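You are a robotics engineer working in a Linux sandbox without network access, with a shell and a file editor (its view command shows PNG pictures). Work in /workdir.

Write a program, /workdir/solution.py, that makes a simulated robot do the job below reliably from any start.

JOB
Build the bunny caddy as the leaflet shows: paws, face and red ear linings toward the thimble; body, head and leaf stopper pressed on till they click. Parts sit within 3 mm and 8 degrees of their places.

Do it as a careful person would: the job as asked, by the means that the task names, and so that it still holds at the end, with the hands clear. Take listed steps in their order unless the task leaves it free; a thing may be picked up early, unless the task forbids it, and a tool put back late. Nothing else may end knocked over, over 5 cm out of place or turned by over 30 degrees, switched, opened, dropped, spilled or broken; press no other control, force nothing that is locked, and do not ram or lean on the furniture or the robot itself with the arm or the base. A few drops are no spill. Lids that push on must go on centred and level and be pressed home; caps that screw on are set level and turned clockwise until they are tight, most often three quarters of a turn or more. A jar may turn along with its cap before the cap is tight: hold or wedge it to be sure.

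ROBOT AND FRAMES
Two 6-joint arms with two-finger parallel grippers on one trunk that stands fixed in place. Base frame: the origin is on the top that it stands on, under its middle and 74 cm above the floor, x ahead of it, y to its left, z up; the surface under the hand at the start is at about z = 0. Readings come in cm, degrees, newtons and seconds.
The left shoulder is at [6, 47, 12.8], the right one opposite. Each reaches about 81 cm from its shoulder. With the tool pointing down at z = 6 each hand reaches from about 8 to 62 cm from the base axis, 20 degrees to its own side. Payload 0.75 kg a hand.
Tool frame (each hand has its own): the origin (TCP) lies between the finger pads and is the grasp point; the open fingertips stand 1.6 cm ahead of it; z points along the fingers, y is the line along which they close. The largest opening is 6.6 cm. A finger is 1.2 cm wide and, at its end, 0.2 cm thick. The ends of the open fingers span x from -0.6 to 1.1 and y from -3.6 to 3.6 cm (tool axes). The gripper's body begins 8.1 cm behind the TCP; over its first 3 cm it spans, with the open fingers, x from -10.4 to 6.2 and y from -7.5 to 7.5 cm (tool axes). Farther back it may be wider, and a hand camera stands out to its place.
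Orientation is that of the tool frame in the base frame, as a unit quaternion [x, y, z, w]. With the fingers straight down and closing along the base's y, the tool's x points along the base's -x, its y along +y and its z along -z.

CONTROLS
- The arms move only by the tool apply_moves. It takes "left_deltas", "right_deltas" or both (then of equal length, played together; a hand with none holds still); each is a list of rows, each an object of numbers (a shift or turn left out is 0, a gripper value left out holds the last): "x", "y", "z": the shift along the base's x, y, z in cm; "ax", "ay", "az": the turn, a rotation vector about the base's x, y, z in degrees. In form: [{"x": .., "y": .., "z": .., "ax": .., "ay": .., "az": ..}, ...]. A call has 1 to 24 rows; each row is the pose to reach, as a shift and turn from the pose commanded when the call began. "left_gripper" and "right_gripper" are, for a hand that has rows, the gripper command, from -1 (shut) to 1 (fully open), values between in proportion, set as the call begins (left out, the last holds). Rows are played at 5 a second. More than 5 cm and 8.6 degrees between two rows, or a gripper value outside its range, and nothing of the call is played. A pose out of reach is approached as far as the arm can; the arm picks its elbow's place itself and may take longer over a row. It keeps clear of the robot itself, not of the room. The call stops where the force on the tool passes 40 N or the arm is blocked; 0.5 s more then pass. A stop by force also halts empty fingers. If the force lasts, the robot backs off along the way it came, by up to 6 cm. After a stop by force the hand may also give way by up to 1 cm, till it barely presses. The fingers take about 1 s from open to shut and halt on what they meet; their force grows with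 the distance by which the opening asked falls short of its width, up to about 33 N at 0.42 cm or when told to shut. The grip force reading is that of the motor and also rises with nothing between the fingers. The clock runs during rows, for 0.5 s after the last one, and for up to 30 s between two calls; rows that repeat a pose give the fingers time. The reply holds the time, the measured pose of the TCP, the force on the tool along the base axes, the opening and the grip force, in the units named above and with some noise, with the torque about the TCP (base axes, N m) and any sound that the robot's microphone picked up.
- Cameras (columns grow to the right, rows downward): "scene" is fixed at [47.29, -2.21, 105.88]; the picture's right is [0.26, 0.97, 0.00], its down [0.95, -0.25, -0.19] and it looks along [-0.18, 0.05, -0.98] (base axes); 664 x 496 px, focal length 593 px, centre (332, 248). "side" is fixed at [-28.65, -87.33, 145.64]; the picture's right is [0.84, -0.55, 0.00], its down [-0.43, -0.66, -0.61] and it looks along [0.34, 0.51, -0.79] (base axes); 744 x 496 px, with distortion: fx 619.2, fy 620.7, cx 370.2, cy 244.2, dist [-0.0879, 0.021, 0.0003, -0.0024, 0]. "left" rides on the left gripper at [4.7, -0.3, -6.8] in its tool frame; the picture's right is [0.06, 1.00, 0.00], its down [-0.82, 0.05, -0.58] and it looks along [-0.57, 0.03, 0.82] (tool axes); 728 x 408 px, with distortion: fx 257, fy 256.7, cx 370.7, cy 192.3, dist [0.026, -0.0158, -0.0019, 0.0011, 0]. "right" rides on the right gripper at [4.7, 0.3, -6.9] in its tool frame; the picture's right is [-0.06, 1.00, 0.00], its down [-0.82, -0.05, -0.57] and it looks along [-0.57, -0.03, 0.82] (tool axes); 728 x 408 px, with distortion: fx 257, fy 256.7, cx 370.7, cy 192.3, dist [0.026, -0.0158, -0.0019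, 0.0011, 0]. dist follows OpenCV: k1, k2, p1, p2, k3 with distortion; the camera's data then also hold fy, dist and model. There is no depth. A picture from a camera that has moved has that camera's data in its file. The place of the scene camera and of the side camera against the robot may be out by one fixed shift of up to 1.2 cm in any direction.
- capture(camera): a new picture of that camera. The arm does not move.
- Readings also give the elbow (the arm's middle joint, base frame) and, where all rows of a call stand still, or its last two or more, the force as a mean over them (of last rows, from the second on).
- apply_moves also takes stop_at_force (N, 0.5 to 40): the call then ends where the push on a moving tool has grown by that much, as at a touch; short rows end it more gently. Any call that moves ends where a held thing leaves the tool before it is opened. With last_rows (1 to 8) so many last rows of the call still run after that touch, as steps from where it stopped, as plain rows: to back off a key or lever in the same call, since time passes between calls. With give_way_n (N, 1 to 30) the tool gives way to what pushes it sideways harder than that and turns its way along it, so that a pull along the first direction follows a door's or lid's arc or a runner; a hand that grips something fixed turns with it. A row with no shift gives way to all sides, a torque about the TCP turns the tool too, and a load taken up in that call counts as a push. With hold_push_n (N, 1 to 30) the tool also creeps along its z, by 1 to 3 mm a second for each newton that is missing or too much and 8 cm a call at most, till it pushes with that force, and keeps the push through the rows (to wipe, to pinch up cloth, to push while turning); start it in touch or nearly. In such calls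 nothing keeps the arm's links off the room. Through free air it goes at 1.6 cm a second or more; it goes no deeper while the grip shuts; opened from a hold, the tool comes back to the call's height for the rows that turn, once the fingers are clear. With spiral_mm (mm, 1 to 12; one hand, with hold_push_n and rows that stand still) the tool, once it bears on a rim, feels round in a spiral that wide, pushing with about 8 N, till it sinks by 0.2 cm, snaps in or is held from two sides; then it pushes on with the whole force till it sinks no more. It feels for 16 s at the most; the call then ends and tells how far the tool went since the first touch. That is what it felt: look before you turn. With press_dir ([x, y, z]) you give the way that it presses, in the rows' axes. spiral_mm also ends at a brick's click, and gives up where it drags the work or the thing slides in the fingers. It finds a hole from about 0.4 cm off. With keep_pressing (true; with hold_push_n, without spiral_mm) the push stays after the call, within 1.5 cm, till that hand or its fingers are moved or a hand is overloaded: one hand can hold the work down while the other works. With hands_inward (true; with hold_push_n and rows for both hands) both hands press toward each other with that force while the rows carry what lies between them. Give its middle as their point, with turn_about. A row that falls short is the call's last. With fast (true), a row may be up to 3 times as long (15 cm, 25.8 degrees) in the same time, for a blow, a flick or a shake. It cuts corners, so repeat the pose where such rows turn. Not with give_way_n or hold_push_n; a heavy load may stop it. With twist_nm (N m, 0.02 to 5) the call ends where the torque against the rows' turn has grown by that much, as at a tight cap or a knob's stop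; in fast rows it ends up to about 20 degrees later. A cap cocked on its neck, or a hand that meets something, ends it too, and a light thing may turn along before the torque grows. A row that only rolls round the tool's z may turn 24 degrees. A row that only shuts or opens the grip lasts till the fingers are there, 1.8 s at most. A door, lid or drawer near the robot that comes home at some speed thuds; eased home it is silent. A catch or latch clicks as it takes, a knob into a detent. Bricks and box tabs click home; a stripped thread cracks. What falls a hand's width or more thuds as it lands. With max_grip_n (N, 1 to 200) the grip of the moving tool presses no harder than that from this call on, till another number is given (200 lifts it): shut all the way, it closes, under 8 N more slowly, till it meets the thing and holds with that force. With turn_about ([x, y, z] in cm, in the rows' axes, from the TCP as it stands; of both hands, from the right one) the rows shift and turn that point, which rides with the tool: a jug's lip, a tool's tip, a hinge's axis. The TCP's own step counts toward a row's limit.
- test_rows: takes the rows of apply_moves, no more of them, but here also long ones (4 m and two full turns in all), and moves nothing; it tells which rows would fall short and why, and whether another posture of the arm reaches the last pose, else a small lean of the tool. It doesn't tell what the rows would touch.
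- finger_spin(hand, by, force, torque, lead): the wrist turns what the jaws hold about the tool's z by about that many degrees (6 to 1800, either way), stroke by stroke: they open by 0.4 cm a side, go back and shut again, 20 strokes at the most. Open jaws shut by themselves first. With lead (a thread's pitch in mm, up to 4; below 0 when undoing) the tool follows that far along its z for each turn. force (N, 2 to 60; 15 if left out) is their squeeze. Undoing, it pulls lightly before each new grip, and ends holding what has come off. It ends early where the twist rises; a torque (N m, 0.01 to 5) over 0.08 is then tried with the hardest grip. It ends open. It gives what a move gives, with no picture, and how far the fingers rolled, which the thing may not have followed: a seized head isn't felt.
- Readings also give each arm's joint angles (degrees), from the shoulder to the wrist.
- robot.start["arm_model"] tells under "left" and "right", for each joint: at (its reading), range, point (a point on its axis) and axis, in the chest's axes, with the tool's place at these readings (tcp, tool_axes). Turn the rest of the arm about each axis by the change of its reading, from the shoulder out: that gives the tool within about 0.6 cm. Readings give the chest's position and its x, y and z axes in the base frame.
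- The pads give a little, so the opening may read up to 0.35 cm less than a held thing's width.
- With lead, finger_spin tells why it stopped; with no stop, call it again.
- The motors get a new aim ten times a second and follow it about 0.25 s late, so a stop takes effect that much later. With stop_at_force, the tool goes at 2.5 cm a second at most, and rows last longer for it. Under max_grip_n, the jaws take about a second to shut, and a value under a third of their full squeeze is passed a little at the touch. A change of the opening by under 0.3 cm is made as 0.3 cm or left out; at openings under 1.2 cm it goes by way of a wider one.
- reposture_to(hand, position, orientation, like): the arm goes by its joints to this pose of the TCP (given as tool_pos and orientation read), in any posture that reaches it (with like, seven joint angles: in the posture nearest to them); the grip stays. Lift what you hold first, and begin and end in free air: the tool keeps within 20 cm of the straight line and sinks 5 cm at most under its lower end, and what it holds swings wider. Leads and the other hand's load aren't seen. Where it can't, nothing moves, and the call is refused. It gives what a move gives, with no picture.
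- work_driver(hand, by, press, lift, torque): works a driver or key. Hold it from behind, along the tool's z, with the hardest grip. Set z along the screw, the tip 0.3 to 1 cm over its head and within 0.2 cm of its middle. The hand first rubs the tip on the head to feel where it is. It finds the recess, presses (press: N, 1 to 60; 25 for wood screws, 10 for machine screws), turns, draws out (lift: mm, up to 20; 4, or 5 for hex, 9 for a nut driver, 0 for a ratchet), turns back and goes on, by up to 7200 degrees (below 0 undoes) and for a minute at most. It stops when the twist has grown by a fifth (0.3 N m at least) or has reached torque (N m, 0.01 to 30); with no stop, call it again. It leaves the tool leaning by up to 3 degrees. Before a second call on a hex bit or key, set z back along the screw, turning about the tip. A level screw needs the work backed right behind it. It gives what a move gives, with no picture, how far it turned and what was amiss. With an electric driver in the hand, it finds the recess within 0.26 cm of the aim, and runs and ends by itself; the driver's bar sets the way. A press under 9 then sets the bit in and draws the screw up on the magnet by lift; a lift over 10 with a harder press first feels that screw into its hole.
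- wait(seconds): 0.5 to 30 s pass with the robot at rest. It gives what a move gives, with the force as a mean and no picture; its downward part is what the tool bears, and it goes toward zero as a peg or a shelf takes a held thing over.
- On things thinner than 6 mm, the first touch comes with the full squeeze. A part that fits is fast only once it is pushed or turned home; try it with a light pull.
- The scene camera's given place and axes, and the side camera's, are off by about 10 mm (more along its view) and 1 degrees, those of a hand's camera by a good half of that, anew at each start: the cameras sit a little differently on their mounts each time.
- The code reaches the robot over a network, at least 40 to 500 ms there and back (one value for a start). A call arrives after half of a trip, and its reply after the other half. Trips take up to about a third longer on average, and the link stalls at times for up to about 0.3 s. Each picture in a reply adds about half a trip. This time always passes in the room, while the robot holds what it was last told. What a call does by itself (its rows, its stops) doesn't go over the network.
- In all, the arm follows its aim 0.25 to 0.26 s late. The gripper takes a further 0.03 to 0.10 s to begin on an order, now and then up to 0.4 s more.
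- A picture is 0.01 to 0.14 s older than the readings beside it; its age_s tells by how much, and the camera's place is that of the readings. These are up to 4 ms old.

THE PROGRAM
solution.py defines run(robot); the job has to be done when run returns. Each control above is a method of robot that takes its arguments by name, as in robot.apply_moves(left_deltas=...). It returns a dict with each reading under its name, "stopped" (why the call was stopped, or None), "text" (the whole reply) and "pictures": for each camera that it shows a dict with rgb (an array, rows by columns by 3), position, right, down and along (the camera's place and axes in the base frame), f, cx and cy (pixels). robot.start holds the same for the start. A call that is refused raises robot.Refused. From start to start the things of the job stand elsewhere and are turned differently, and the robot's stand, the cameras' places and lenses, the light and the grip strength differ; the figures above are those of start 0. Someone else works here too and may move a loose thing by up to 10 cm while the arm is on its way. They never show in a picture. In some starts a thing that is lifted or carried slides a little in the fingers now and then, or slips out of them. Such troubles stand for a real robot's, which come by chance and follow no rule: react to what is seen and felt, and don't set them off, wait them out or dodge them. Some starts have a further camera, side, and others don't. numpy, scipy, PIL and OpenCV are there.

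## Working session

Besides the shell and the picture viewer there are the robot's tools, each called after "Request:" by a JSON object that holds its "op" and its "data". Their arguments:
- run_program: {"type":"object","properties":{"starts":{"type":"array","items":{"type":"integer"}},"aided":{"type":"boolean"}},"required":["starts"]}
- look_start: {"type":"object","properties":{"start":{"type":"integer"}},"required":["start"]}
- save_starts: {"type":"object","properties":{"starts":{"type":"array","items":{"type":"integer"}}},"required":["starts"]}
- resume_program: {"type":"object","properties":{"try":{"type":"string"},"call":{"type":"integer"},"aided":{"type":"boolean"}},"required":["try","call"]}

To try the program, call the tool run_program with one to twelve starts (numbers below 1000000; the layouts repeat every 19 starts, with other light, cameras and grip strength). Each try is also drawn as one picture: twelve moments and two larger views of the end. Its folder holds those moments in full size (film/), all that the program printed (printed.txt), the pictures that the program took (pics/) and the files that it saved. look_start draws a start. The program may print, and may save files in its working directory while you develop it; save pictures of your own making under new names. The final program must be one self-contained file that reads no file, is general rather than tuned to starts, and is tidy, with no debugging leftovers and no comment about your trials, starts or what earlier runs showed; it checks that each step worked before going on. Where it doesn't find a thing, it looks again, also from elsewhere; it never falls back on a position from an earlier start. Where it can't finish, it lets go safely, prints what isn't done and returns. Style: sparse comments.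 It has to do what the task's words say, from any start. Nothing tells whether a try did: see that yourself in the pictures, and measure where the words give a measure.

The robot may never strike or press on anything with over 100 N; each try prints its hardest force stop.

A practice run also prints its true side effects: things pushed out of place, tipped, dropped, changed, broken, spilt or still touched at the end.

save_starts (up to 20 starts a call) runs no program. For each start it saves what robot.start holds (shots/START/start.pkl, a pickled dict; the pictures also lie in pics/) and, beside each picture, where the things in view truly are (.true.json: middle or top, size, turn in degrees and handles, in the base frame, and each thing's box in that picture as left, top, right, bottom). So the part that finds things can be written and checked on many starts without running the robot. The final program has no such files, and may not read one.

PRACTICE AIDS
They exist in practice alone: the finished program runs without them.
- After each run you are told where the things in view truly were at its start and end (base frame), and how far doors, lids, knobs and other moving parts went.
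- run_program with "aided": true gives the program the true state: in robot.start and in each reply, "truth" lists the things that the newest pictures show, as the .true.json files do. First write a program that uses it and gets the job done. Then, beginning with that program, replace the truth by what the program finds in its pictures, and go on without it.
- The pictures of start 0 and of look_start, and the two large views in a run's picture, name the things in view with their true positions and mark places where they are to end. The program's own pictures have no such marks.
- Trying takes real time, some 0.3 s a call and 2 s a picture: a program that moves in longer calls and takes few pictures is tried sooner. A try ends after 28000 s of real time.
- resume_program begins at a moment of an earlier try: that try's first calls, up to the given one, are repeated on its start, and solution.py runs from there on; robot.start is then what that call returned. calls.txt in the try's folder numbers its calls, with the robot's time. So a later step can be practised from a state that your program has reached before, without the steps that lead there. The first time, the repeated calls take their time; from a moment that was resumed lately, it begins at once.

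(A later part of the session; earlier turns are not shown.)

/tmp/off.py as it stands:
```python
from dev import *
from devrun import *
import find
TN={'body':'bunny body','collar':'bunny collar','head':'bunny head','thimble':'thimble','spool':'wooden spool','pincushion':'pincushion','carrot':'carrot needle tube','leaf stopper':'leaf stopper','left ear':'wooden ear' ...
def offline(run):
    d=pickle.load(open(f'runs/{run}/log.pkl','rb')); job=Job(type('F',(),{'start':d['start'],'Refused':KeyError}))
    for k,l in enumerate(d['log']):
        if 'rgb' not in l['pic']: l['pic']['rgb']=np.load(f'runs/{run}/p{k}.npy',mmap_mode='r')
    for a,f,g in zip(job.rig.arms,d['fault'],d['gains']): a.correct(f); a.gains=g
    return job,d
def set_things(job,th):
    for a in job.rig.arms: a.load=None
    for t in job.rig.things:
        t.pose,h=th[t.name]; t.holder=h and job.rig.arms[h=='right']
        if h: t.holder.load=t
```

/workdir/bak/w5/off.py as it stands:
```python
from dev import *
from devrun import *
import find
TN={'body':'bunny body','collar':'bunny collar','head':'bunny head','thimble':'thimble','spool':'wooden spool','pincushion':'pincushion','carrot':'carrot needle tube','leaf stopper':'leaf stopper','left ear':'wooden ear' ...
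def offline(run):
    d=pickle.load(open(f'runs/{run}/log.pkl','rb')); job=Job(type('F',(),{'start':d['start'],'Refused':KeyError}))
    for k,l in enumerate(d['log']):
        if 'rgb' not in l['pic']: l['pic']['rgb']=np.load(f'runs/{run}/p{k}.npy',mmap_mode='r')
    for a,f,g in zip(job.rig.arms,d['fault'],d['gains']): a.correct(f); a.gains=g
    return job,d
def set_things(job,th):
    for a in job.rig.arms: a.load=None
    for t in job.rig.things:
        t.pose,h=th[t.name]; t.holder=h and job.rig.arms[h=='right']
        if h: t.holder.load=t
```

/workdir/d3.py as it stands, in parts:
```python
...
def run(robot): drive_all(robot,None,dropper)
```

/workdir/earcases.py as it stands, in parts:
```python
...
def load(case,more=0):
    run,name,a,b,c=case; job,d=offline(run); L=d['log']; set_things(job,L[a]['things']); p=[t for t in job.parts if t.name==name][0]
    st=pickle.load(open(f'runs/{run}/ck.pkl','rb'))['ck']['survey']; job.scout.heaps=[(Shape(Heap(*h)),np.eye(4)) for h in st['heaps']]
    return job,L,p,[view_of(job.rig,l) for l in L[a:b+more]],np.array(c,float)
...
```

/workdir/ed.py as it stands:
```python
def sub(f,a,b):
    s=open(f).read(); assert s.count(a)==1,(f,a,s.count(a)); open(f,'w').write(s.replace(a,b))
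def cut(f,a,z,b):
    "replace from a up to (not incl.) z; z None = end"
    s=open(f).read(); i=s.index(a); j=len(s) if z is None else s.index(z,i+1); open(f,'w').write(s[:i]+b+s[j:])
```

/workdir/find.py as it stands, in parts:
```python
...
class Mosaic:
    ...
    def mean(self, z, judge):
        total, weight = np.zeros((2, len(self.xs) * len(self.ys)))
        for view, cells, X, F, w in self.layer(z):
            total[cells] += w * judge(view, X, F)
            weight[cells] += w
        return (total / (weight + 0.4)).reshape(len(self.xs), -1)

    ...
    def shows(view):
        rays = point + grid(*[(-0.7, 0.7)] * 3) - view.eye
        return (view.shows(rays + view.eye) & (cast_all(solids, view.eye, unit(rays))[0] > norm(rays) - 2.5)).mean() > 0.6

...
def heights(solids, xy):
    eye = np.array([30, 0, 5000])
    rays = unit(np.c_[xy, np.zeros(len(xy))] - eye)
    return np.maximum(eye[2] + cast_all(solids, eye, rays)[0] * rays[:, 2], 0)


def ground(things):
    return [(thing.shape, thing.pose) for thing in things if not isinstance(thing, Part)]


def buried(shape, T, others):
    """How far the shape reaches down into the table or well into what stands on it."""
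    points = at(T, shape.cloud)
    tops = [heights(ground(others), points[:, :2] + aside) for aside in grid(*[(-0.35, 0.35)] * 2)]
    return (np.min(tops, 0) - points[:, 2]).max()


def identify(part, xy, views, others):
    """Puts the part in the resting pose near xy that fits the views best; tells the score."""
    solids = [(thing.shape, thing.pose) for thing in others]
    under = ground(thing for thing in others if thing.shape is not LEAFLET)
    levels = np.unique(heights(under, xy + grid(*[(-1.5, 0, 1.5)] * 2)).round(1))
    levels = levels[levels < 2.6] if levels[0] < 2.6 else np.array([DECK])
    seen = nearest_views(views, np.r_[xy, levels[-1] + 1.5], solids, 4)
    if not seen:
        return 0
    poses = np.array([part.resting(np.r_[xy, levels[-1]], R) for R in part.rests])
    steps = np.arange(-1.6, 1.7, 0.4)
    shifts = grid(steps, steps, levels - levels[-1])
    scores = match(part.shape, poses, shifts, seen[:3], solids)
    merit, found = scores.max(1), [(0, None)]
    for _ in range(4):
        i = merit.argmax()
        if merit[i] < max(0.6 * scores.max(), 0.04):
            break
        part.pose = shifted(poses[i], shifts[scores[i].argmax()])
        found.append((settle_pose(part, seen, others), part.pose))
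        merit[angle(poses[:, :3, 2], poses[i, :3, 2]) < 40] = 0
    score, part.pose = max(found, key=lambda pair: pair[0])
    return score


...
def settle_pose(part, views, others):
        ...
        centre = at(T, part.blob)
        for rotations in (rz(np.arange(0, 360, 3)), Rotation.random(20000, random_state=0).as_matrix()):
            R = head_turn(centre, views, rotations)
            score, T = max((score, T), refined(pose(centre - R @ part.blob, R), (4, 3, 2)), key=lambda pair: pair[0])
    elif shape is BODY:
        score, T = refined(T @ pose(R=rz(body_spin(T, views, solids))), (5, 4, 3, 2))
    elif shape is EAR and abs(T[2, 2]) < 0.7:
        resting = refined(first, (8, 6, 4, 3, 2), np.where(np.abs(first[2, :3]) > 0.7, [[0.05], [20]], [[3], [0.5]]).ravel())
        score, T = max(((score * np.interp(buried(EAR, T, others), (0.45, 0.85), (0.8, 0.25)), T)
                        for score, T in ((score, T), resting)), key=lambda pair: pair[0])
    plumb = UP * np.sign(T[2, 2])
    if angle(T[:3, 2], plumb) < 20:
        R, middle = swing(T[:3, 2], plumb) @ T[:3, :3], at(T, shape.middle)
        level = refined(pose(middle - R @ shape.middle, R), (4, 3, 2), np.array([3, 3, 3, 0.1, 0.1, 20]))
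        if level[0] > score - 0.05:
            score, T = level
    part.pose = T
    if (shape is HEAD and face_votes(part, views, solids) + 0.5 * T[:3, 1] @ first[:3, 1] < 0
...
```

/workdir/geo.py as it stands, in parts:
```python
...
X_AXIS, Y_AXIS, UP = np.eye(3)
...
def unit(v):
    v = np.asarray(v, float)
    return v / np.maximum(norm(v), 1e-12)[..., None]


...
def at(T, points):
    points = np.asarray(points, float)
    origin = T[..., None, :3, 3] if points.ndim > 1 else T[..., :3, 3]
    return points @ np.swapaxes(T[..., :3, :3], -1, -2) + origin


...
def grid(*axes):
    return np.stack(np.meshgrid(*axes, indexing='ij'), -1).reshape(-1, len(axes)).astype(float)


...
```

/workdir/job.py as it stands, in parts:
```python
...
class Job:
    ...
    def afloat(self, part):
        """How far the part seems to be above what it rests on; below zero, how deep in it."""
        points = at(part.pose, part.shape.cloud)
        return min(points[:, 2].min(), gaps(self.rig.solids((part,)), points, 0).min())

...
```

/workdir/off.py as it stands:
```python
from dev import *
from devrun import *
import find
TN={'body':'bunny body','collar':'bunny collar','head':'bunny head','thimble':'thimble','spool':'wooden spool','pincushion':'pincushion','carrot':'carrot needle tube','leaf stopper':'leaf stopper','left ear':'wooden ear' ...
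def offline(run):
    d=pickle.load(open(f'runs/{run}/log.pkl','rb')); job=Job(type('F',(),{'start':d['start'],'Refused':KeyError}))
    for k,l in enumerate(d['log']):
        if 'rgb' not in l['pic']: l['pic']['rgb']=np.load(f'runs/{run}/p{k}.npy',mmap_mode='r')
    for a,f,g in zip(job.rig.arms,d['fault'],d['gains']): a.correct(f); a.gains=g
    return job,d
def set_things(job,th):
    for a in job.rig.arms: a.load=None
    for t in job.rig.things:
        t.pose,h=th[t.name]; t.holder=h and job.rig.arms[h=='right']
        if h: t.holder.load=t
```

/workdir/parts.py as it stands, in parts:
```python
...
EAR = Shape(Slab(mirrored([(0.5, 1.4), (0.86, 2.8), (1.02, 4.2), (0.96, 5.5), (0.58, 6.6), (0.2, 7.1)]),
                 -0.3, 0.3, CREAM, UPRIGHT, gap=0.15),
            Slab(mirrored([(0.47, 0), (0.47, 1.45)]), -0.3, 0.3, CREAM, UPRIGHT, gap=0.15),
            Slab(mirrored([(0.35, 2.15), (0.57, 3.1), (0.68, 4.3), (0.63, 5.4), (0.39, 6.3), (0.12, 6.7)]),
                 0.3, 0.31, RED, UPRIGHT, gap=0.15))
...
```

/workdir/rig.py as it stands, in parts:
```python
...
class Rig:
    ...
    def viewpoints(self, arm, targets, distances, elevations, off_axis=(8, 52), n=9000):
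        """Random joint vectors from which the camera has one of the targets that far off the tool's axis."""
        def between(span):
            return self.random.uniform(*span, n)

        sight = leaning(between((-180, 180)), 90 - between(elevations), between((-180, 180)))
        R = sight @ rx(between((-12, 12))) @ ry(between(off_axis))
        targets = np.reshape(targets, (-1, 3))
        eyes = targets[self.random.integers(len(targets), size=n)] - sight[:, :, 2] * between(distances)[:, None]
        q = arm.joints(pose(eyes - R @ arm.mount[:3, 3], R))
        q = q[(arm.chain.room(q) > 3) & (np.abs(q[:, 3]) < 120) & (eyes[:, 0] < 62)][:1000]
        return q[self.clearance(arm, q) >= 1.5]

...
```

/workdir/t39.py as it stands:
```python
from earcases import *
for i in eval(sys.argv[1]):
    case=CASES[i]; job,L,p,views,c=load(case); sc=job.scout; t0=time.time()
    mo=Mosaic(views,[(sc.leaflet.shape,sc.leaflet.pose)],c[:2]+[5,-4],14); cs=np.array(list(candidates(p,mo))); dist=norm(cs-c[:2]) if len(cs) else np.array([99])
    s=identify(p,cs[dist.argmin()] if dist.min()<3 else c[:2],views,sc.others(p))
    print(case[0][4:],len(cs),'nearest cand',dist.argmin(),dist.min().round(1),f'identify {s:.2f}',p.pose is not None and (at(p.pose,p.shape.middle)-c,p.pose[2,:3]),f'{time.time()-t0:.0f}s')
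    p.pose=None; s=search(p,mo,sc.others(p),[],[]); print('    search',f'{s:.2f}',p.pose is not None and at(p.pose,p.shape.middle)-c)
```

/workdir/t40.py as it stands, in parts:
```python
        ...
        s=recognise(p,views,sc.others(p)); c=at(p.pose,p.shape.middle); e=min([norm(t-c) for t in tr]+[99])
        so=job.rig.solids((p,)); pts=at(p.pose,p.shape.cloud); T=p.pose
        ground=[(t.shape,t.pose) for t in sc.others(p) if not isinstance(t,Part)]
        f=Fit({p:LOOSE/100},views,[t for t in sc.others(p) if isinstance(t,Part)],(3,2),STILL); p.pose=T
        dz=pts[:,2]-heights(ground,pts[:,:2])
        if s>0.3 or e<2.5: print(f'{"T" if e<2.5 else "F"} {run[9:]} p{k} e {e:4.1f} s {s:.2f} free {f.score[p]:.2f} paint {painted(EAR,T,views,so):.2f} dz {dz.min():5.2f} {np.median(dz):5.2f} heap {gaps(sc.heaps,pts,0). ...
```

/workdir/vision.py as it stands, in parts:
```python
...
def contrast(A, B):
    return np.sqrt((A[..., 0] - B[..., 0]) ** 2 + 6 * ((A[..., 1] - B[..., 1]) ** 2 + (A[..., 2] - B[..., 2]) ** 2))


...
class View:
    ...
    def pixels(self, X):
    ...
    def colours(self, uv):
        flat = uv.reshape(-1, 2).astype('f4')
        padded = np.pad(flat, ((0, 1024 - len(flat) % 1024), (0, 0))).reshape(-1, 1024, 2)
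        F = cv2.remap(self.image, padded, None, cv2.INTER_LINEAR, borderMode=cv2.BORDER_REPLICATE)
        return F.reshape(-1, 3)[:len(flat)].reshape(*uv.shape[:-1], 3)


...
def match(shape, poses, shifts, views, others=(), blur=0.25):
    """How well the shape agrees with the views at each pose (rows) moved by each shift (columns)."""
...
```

View /workdir/view/a.png

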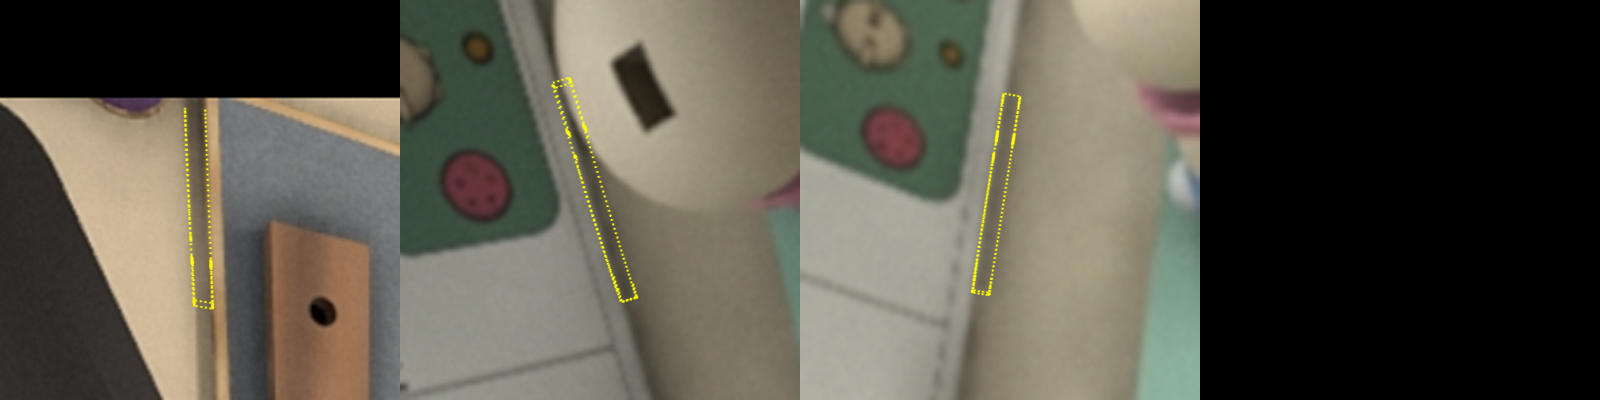

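```bash
cd /workdir && python - <<'E'
import pickle,glob,re,collections
d=pickle.load(open('runs/023_start55/log.pkl','rb'))
for c in d['calls']:
    if c['n'] in (210,211,212,900,901,920):
        r=c['r']; side='left' if 'left_deltas' in c['a'] else 'right'
        print(c['n'],r[side+'_tool_pos'],r[side+'_joint angles'],r[side+'_elbow'],[l for l in r['text'].split('\n') if not re.match(r'(clock|left_|right_|chest)',l)],r['stopped'])
d=pickle.load(open('runs/023_start39/log.pkl','rb'))
for c in d['calls']:
    if c['n'] in (325,):
        r=c['r']; side='left' if 'left_deltas' in c['a'] else 'right'
        print(c['n'],r[side+'_tool_pos'],r[side+'_joint angles'],[l for l in r['text'].split('\n') if not re.match(r'(clock|left_|right_|chest)',l)],r['stopped'])
E
grep -h "FAILED play it fell" runs/02[0-3]_start*/dev.txt | sed 's/.*short//' | sort | uniq -c | sort -rn | head -20
```

```text
210 [-13.09, 6.58, 12.36] [120.0, 17.1, 0.0, 87.9, -11.2, 72.1, 100.5] [-1.29, 34.38, 39.69] ["left hand out of reach, approached as far as the arm can: row 12 (row 12: the arm would meet the robot's body; short by 0.5 cm and 4.0 degrees)", "left joints allow a turn about the tool's z of: [0.0, -70.0]"] None
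211 [-13.05, 6.58, 12.39] [120.1, 17.1, 0.0, 87.8, -11.4, 72.4, 100.4] [-1.29, 34.38, 39.69] ["left hand out of reach, approached as far as the arm can: row 2 (row 2: the arm would meet the robot's body; short by 0.8 cm and 7.0 degrees)", "left joints allow a turn about the tool's z of: [0.0, -70.0]"] None
212 [2.12, 9.88, 7.84] [79.2, 4.6, 0.0, 122.0, 43.8, 51.2, 131.6] [7.59, 38.81, 42.19] ["left joints allow a turn about the tool's z of: [300.0, -40.0]"] None
900 [-15.1, 3.79, 20.29] [122.1, 21.8, 0.0, 72.2, -30.7, 64.0, -128.0] [-2.9, -32.89, 38.39] ["right hand out of reach, approached as far as the arm can: row 7 (row 7: the arm would meet the robot's body; short by 3.2 cm and 8.0 degrees)", "right joints allow a turn about the tool's z of: [120.0, 0.0]"] None
901 [-15.1, 3.78, 20.36] [122.1, 21.8, 0.0, 72.2, -30.6, 64.0, -128.0] [-2.87, -32.91, 38.52] ["right hand out of reach, approached as far as the arm can: row 1 (row 1: the arm would meet the robot's body; short by 1.5 cm and 0.0 degrees)", "right joints allow a turn about the tool's z of: [120.0, 0.0]"] None
920 [17.01, -19.06, 32.96] [80.6, -5.4, 0.0, 78.9, -20.0, 112.8, -43.2] [6.5, -43.89, 43.19] ["right joints allow a turn about the tool's z of: [210.0, -130.0]"] None
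325 [22.39, 48.42, 4.25] [-15.8, -17.3, 0.0, 147.9, 10.4, 59.7, 26.8] ["left hand out of reach, approached as far as the arm can: row 3 (row 3: the arm would meet the robot's body; short by 0.7 cm and 0.0 degrees)", "left joints allow a turn about the tool's z of: [100.0, 0.0]"] None
      4  [ 122.   22.   72.  -31.   64. -128.]
      4  [ 122.   20.   72.  -29.   65. -127.]
      4  [ 122.   20.   72.  -29.   65. -126.]
      2  [-120.   17.   88.   11.   72. -100.]
      1  [-54. -51.  90.   2.  86.  -6.]
      1  [ 16. -17. 148. -10.  60. -27.]
      1  [ 122.   21.   72.  -30.   64. -128.]
      1  [ -65.  -45.   91.   34.  126. -162.]
```

```bash
cd /workdir && export OMP_NUM_THREADS=1; cat > e4.py <<'E'
from ed import *
cut('find.py','def buried(','def identify(','''def credit(T, views, others):
    """How far a lying ear's fit may be trusted: it must not sink into things, nor be darker than its surroundings."""
    points = at(T, EAR.cloud)
    tops = [heights(ground(others), points[:, :2] + aside) for aside in grid(*[(-0.35, 0.35)] * 2)]
    across = at(T, UP * 0.9) + 0.4 * UP + np.outer((0, -1.1, 1.1), unit(np.cross(T[:3, 2], UP)))
    light = np.array([view.colours(view.pixels(across))[:, 0] for view in views if view.shows(across).all()]).reshape(-1, 3)
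    lighter = (light[:, 0] - light[:, 1:].min(1)).sum() / (len(light) + 0.1)
    return np.interp((np.min(tops, 0) - points[:, 2]).max(), (0.45, 0.85), (1, 0.3)) * np.interp(lighter, (-0.1, 0.1), (0.3, 1))


''')
sub('find.py','''        score, T = max(((score * np.interp(buried(EAR, T, others), (0.45, 0.85), (0.8, 0.25)), T)
                        for score, T in ((score, T), resting)), key=lambda pair: pair[0])''','''        score, T = max(((s * credit(U, views, others), U) for s, U in ((score, T), resting)), key=lambda pair: pair[0])''')
sub('rig.py',"(np.abs(q[:, 3]) < 120) & (eyes[:, 0] < 62)]","(np.abs(q[:, [0, 3]]) < (100, 120)).all(1) & (eyes[:, 0] < 62)]")
E
python e4.py;  python t39.py "[0,1,2,3,4,5,7,8]" > o1.txt 2>&1 & 
cd /workdir; export OMP_NUM_THREADS=1; sleep 2; python t40.py 023_start{39,47,49,54,55,56} 022_start47 | sort | cut -c1-23,67- | paste - - ; wait; cat o1.txt
```

```text
F 39 p104 e 43.9 s 0.34.0 [ 31.3 -37.4   1.6]	F 39 p198 e 19.4 s 0.35.0 [19.6 45.1  1. ]
F 47 p106 e 33.4 s 0.46.0 [ 39.4 -26.5   2.4]	F 47 p113 e 14.3 s 0.34.0 [15.6 36.   0.9]
F 47 p130 e 54.8 s 0.31.0 [ 16.2 -47.9   0.9]	F 47 p134 e 32.9 s 0.70.0 [ 39.5 -24.2   0.6]
F 47 p137 e 29.7 s 0.62.0 [ 39.5 -21.3   1. ]	F 47 p167 e 35.0 s 0.50.0 [ 39.5 -27.7   0.9]
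F 47 p181 e 24.2 s 0.45.0 [13.8 40.   1. ]	F 47 p183 e 31.3 s 0.46.0 [ 39.4 -23.7   1.7]
F 47 p199 e 18.7 s 0.44.0 [13.  39.6  1. ]	F 47 p80 e 30.6 s 0.38 0 [ 39.9 -23.    3.9]
F 47 p82 e 36.8 s 0.48 0 [ 39.6 -29.4   2.1]	F 47 p86 e 21.9 s 0.50 0 [15.6 38.9  2.1]
F 49 p180 e 18.0 s 0.56.0 [ 39.6 -30.1   0.9]	F 49 p182 e 33.6 s 0.36.0 [ 16.5 -48.8   2. ]
F 54 p226 e 27.1 s 0.49.0 [ 51.9 -18.1   0.9]	F 54 p246 e 27.9 s 0.41.0 [ 51.9 -20.5   0.9]
F 54 p255 e 19.5 s 0.37.0 [40.   9.5  0.9]	F 54 p267 e 35.4 s 0.32.0 [-7.8  0.7  1.8]
F 54 p295 e 41.8 s 0.32.0 [ 42.  -47.7   1.3]	F 55 p158 e 21.3 s 0.38.0 [48.1 -2.6  0.9]
F 55 p203 e 17.5 s 0.34.0 [31.7 45.4  1.4]	F 55 p253 e 21.5 s 0.32.0 [48.1 -2.8  0.4]
T 39 p106 e  0.2 s 0.66.0 [34.7  6.5  1.1]	T 39 p141 e  1.4 s 0.55.0 [34.7  7.8  1. ]
T 39 p166 e  0.5 s 0.70.0 [34.7  6.9  1. ]	T 39 p168 e  0.6 s 0.87.0 [34.7  6.9  0.8]
T 39 p204 e  1.6 s 0.52.0 [34.8  8.   1.3]	T 39 p206 e  0.6 s 0.75.0 [34.8  7.   0.8]
T 39 p30 e  0.6 s 0.48 0 [36.8 38.   4.4]	T 39 p88 e  0.5 s 0.71 0 [34.7  6.8  0.8]
T 39 p90 e  0.6 s 0.59 0 [34.7  6.9  1.1]	T 47 p101 e  0.5 s 0.65.0 [38.  33.4  1.6]
T 47 p104 e  0.5 s 0.42.0 [29.3  2.4 16.4]	T 47 p67 e  0.4 s 0.56 0 [34.4 28.8  4.4]
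T 47 p77 e  1.0 s 0.21 0 [29.2  2.9 16. ]	T 47 p99 e  0.6 s 0.57 0 [38.  33.4  1.6]
T 49 p110 e  0.3 s 0.78.0 [43.  11.8  0.3]	T 49 p32 e  0.3 s 0.58 0 [38.6 30.8  4.3]
T 49 p77 e  0.3 s 0.74 0 [44.1 11.7  0.3]	T 49 p86 e  0.3 s 0.83 0 [43.3 11.6  0.3]
T 49 p98 e  0.2 s 0.84 0 [43.  11.8  0.3]	T 54 p170 e  0.3 s 0.60.0 [35.3 17.9  1.9]
T 54 p281 e  1.3 s 0.19.0 [22.4 19.6  1.2]	T 54 p299 e  1.0 s 0.23.0 [22.3 19.3  1.5]
T 54 p78 e  0.8 s 0.84 0 [43.2  4.1  1. ]	T 54 p89 e  0.3 s 0.76 0 [41.6  3.5  0.3]
T 55 p145 e  2.0 s 0.37.0 [39.6 17.8  1. ]	T 55 p171 e  1.0 s 0.87.0 [40.7 17.9  0.7]
T 55 p201 e  1.0 s 0.23.0 [40.7 18.2  1. ]	T 55 p251 e  0.9 s 0.69.0 [40.7 17.9  0.9]
start47 13 nearest cand 0 1.1 identify 0.31 (array([-0.49,  0.09,  0.06]), array([ 0., -1.,  0.])) 1s
    search 0.38 [-3.69 -7.25  0.71]
start49 13 nearest cand 0 1.4 identify 0.28 (array([-0.1 , -0.2 ,  0.12]), array([ 0.2 , -0.98, -0.01])) 1s
    search 0.83 [ 12.63 -11.52   2.3 ]
start54 5 nearest cand 1 2.1 identify 0.71 (array([ 0.39, -0.03,  0.21]), array([ 0.13,  0.97, -0.2 ])) 1s
    search 0.71 [ 0.39 -0.03  0.21]
start55 13 nearest cand 6 2.5 identify 0.21 (array([-1.61, -0.01, -0.68]), array([0., 1., 0.])) 1s
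    search 0.25 [  5.82 -17.14   0.37]
start56 6 nearest cand 2 1.8 identify 0.61 (array([ 0.12, -0.35,  0.29]), array([-0.11,  0.91, -0.4 ])) 1s
    search 0.61 [ 0.12 -0.35  0.29]
start39 16 nearest cand 6 1.5 identify 0.56 (array([-0.1 ,  0.49, -0.04]), array([0.99, 0.1 , 0.06])) 2s
    search 0.56 [-0.1   0.49 -0.04]
start49 13 nearest cand 3 2.1 identify 0.44 (array([ 0.16, -0.31,  0.01]), array([0., 1., 0.])) 1s
    search 0.66 [ 0.11 -0.17 -0.01]
start54 11 nearest cand 6 2.2 identify 0.72 (array([0.19, 0.04, 0.15]), array([ 0.06,  1.  , -0.03])) 2s
    search 0.72 [0.19 0.04 0.15]
```

```bash
cd /workdir && export OMP_NUM_THREADS=1; python - <<'E'
from ed import *
cut('t40.py',"        so=job.rig.solids",None,'''        T=p.pose
        if abs(T[2,2])>0.7 or s<0.3: continue
        across=at(T,UP*0.9)+0.4*UP+np.outer((0,-1.1,1.1),unit(np.cross(T[:3,2],UP)))
        light=np.array([v.colours(v.pixels(across))[:,0] for v in views if v.shows(across).all()]).reshape(-1,3)
        beyond=np.mean([v.colours(v.pixels(at(T,UP*np.array([[0.7],[-0.7],[6.6],[7.8]]))+0.3*UP)) for v in views],0)
        print(f'{"T" if e<2.5 else "F"} {run[9:]} p{k} s {s:.2f} min {np.mean(light[:,0]-light[:,1:].min(1)):5.2f} max {np.mean(light[:,0]-light[:,1:].max(1)):5.2f} ends {contrast(beyond[0],beyond[1]):.2f} {contrast(beyond[2],beyond[3]):.2f} afl {job.afloat(p):.1f}',flush=True)
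''')
E
python t40.py 023_start{39,47,49} > o1.txt 2>/dev/null & cd /workdir; python t40.py 023_start{54,55,56} 022_start47 > o2.txt 2>/dev/null; wait; cat o1.txt o2.txt | sort | paste - -
```

```text
F 39 p104 s 0.34 min  0.17 max -0.25 ends 0.04 0.03 afl -0.0	F 39 p198 s 0.35 min  0.07 max -0.32 ends 0.02 0.83 afl 0.0
F 47 p106 s 0.46 min  0.30 max -0.15 ends 0.07 0.02 afl -0.1	F 47 p113 s 0.34 min  0.12 max -0.28 ends 0.02 0.10 afl -0.0
F 47 p130 s 0.31 min   nan max   nan ends 0.06 0.30 afl -0.0	F 47 p134 s 0.70 min  0.26 max -0.47 ends 0.06 0.20 afl -0.4
F 47 p137 s 0.62 min  0.16 max -0.50 ends 0.18 0.02 afl -0.1	F 47 p167 s 0.50 min  0.14 max -0.47 ends 0.09 0.08 afl -0.0
F 47 p181 s 0.45 min  0.49 max -0.42 ends 0.12 0.52 afl -0.1	F 47 p183 s 0.46 min  0.25 max -0.48 ends 0.06 0.14 afl -0.0
F 47 p199 s 0.44 min  0.30 max -0.63 ends 0.34 0.54 afl 0.0	F 47 p80 s 0.38 min  0.43 max  0.42 ends 0.29 0.08 afl 0.4
F 47 p82 s 0.48 min  0.02 max -0.41 ends 0.13 0.02 afl 0.0	F 47 p86 s 0.50 min  0.14 max -0.25 ends 0.02 0.58 afl 0.0
F 49 p180 s 0.56 min  0.28 max -0.44 ends 0.06 0.50 afl -0.2	F 49 p182 s 0.36 min  0.74 max -0.07 ends 0.11 0.03 afl 1.0
F 54 p226 s 0.49 min  0.11 max -0.23 ends 0.04 0.01 afl -0.1	F 54 p246 s 0.41 min  0.11 max -0.25 ends 0.02 0.03 afl -0.0
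F 54 p255 s 0.37 min  0.06 max -0.28 ends 0.04 0.22 afl -0.2	F 54 p267 s 0.32 min  0.22 max -0.04 ends 0.12 0.12 afl 0.8
F 54 p295 s 0.32 min  0.17 max -0.41 ends 0.02 0.04 afl -2.1	F 55 p158 s 0.38 min  0.17 max -0.23 ends 0.03 0.02 afl -0.0
F 55 p203 s 0.34 min  0.16 max -0.16 ends 0.02 0.07 afl 0.0	F 55 p253 s 0.32 min  0.39 max -0.19 ends 0.01 0.03 afl -0.6
T 39 p106 s 0.66 min  0.27 max  0.20 ends 0.27 0.30 afl -0.1	T 39 p141 s 0.55 min  0.36 max  0.25 ends 0.17 0.14 afl -0.5
T 39 p166 s 0.70 min  0.11 max  0.00 ends 0.25 0.43 afl 0.0	T 39 p168 s 0.87 min  0.31 max  0.29 ends 0.37 0.20 afl -0.2
T 39 p204 s 0.52 min  0.37 max  0.24 ends 0.10 0.22 afl -0.1	T 39 p206 s 0.75 min  0.30 max  0.23 ends 0.33 0.22 afl -0.4
T 39 p88 s 0.71 min  0.06 max -0.16 ends 0.24 0.43 afl -0.3	T 39 p90 s 0.59 min  0.10 max -0.14 ends 0.26 0.52 afl 0.1
T 47 p101 s 0.65 min  0.36 max  0.21 ends 0.18 0.70 afl -0.1	T 47 p99 s 0.57 min  0.28 max  0.21 ends 0.18 0.77 afl -0.1
T 49 p110 s 0.78 min  0.34 max  0.20 ends 0.16 0.17 afl -0.1	T 49 p77 s 0.74 min  0.34 max  0.20 ends 0.15 0.18 afl -0.2
T 49 p86 s 0.83 min  0.31 max  0.21 ends 0.16 0.19 afl -0.1	T 49 p98 s 0.84 min  0.25 max  0.20 ends 0.17 0.17 afl -0.1
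T 54 p170 s 0.60 min  0.82 max  0.70 ends 0.82 0.75 afl -0.0	T 54 p78 s 0.84 min  0.23 max  0.20 ends 0.18 0.21 afl -0.3
T 54 p89 s 0.76 min  0.31 max  0.16 ends 0.71 0.19 afl -0.1	T 55 p145 s 0.37 min  0.03 max -0.08 ends 0.09 0.03 afl -0.2
T 55 p171 s 0.87 min  0.30 max  0.23 ends 0.24 0.17 afl -0.3	T 55 p251 s 0.69 min  0.29 max  0.23 ends 0.25 0.18 afl -0.1
```

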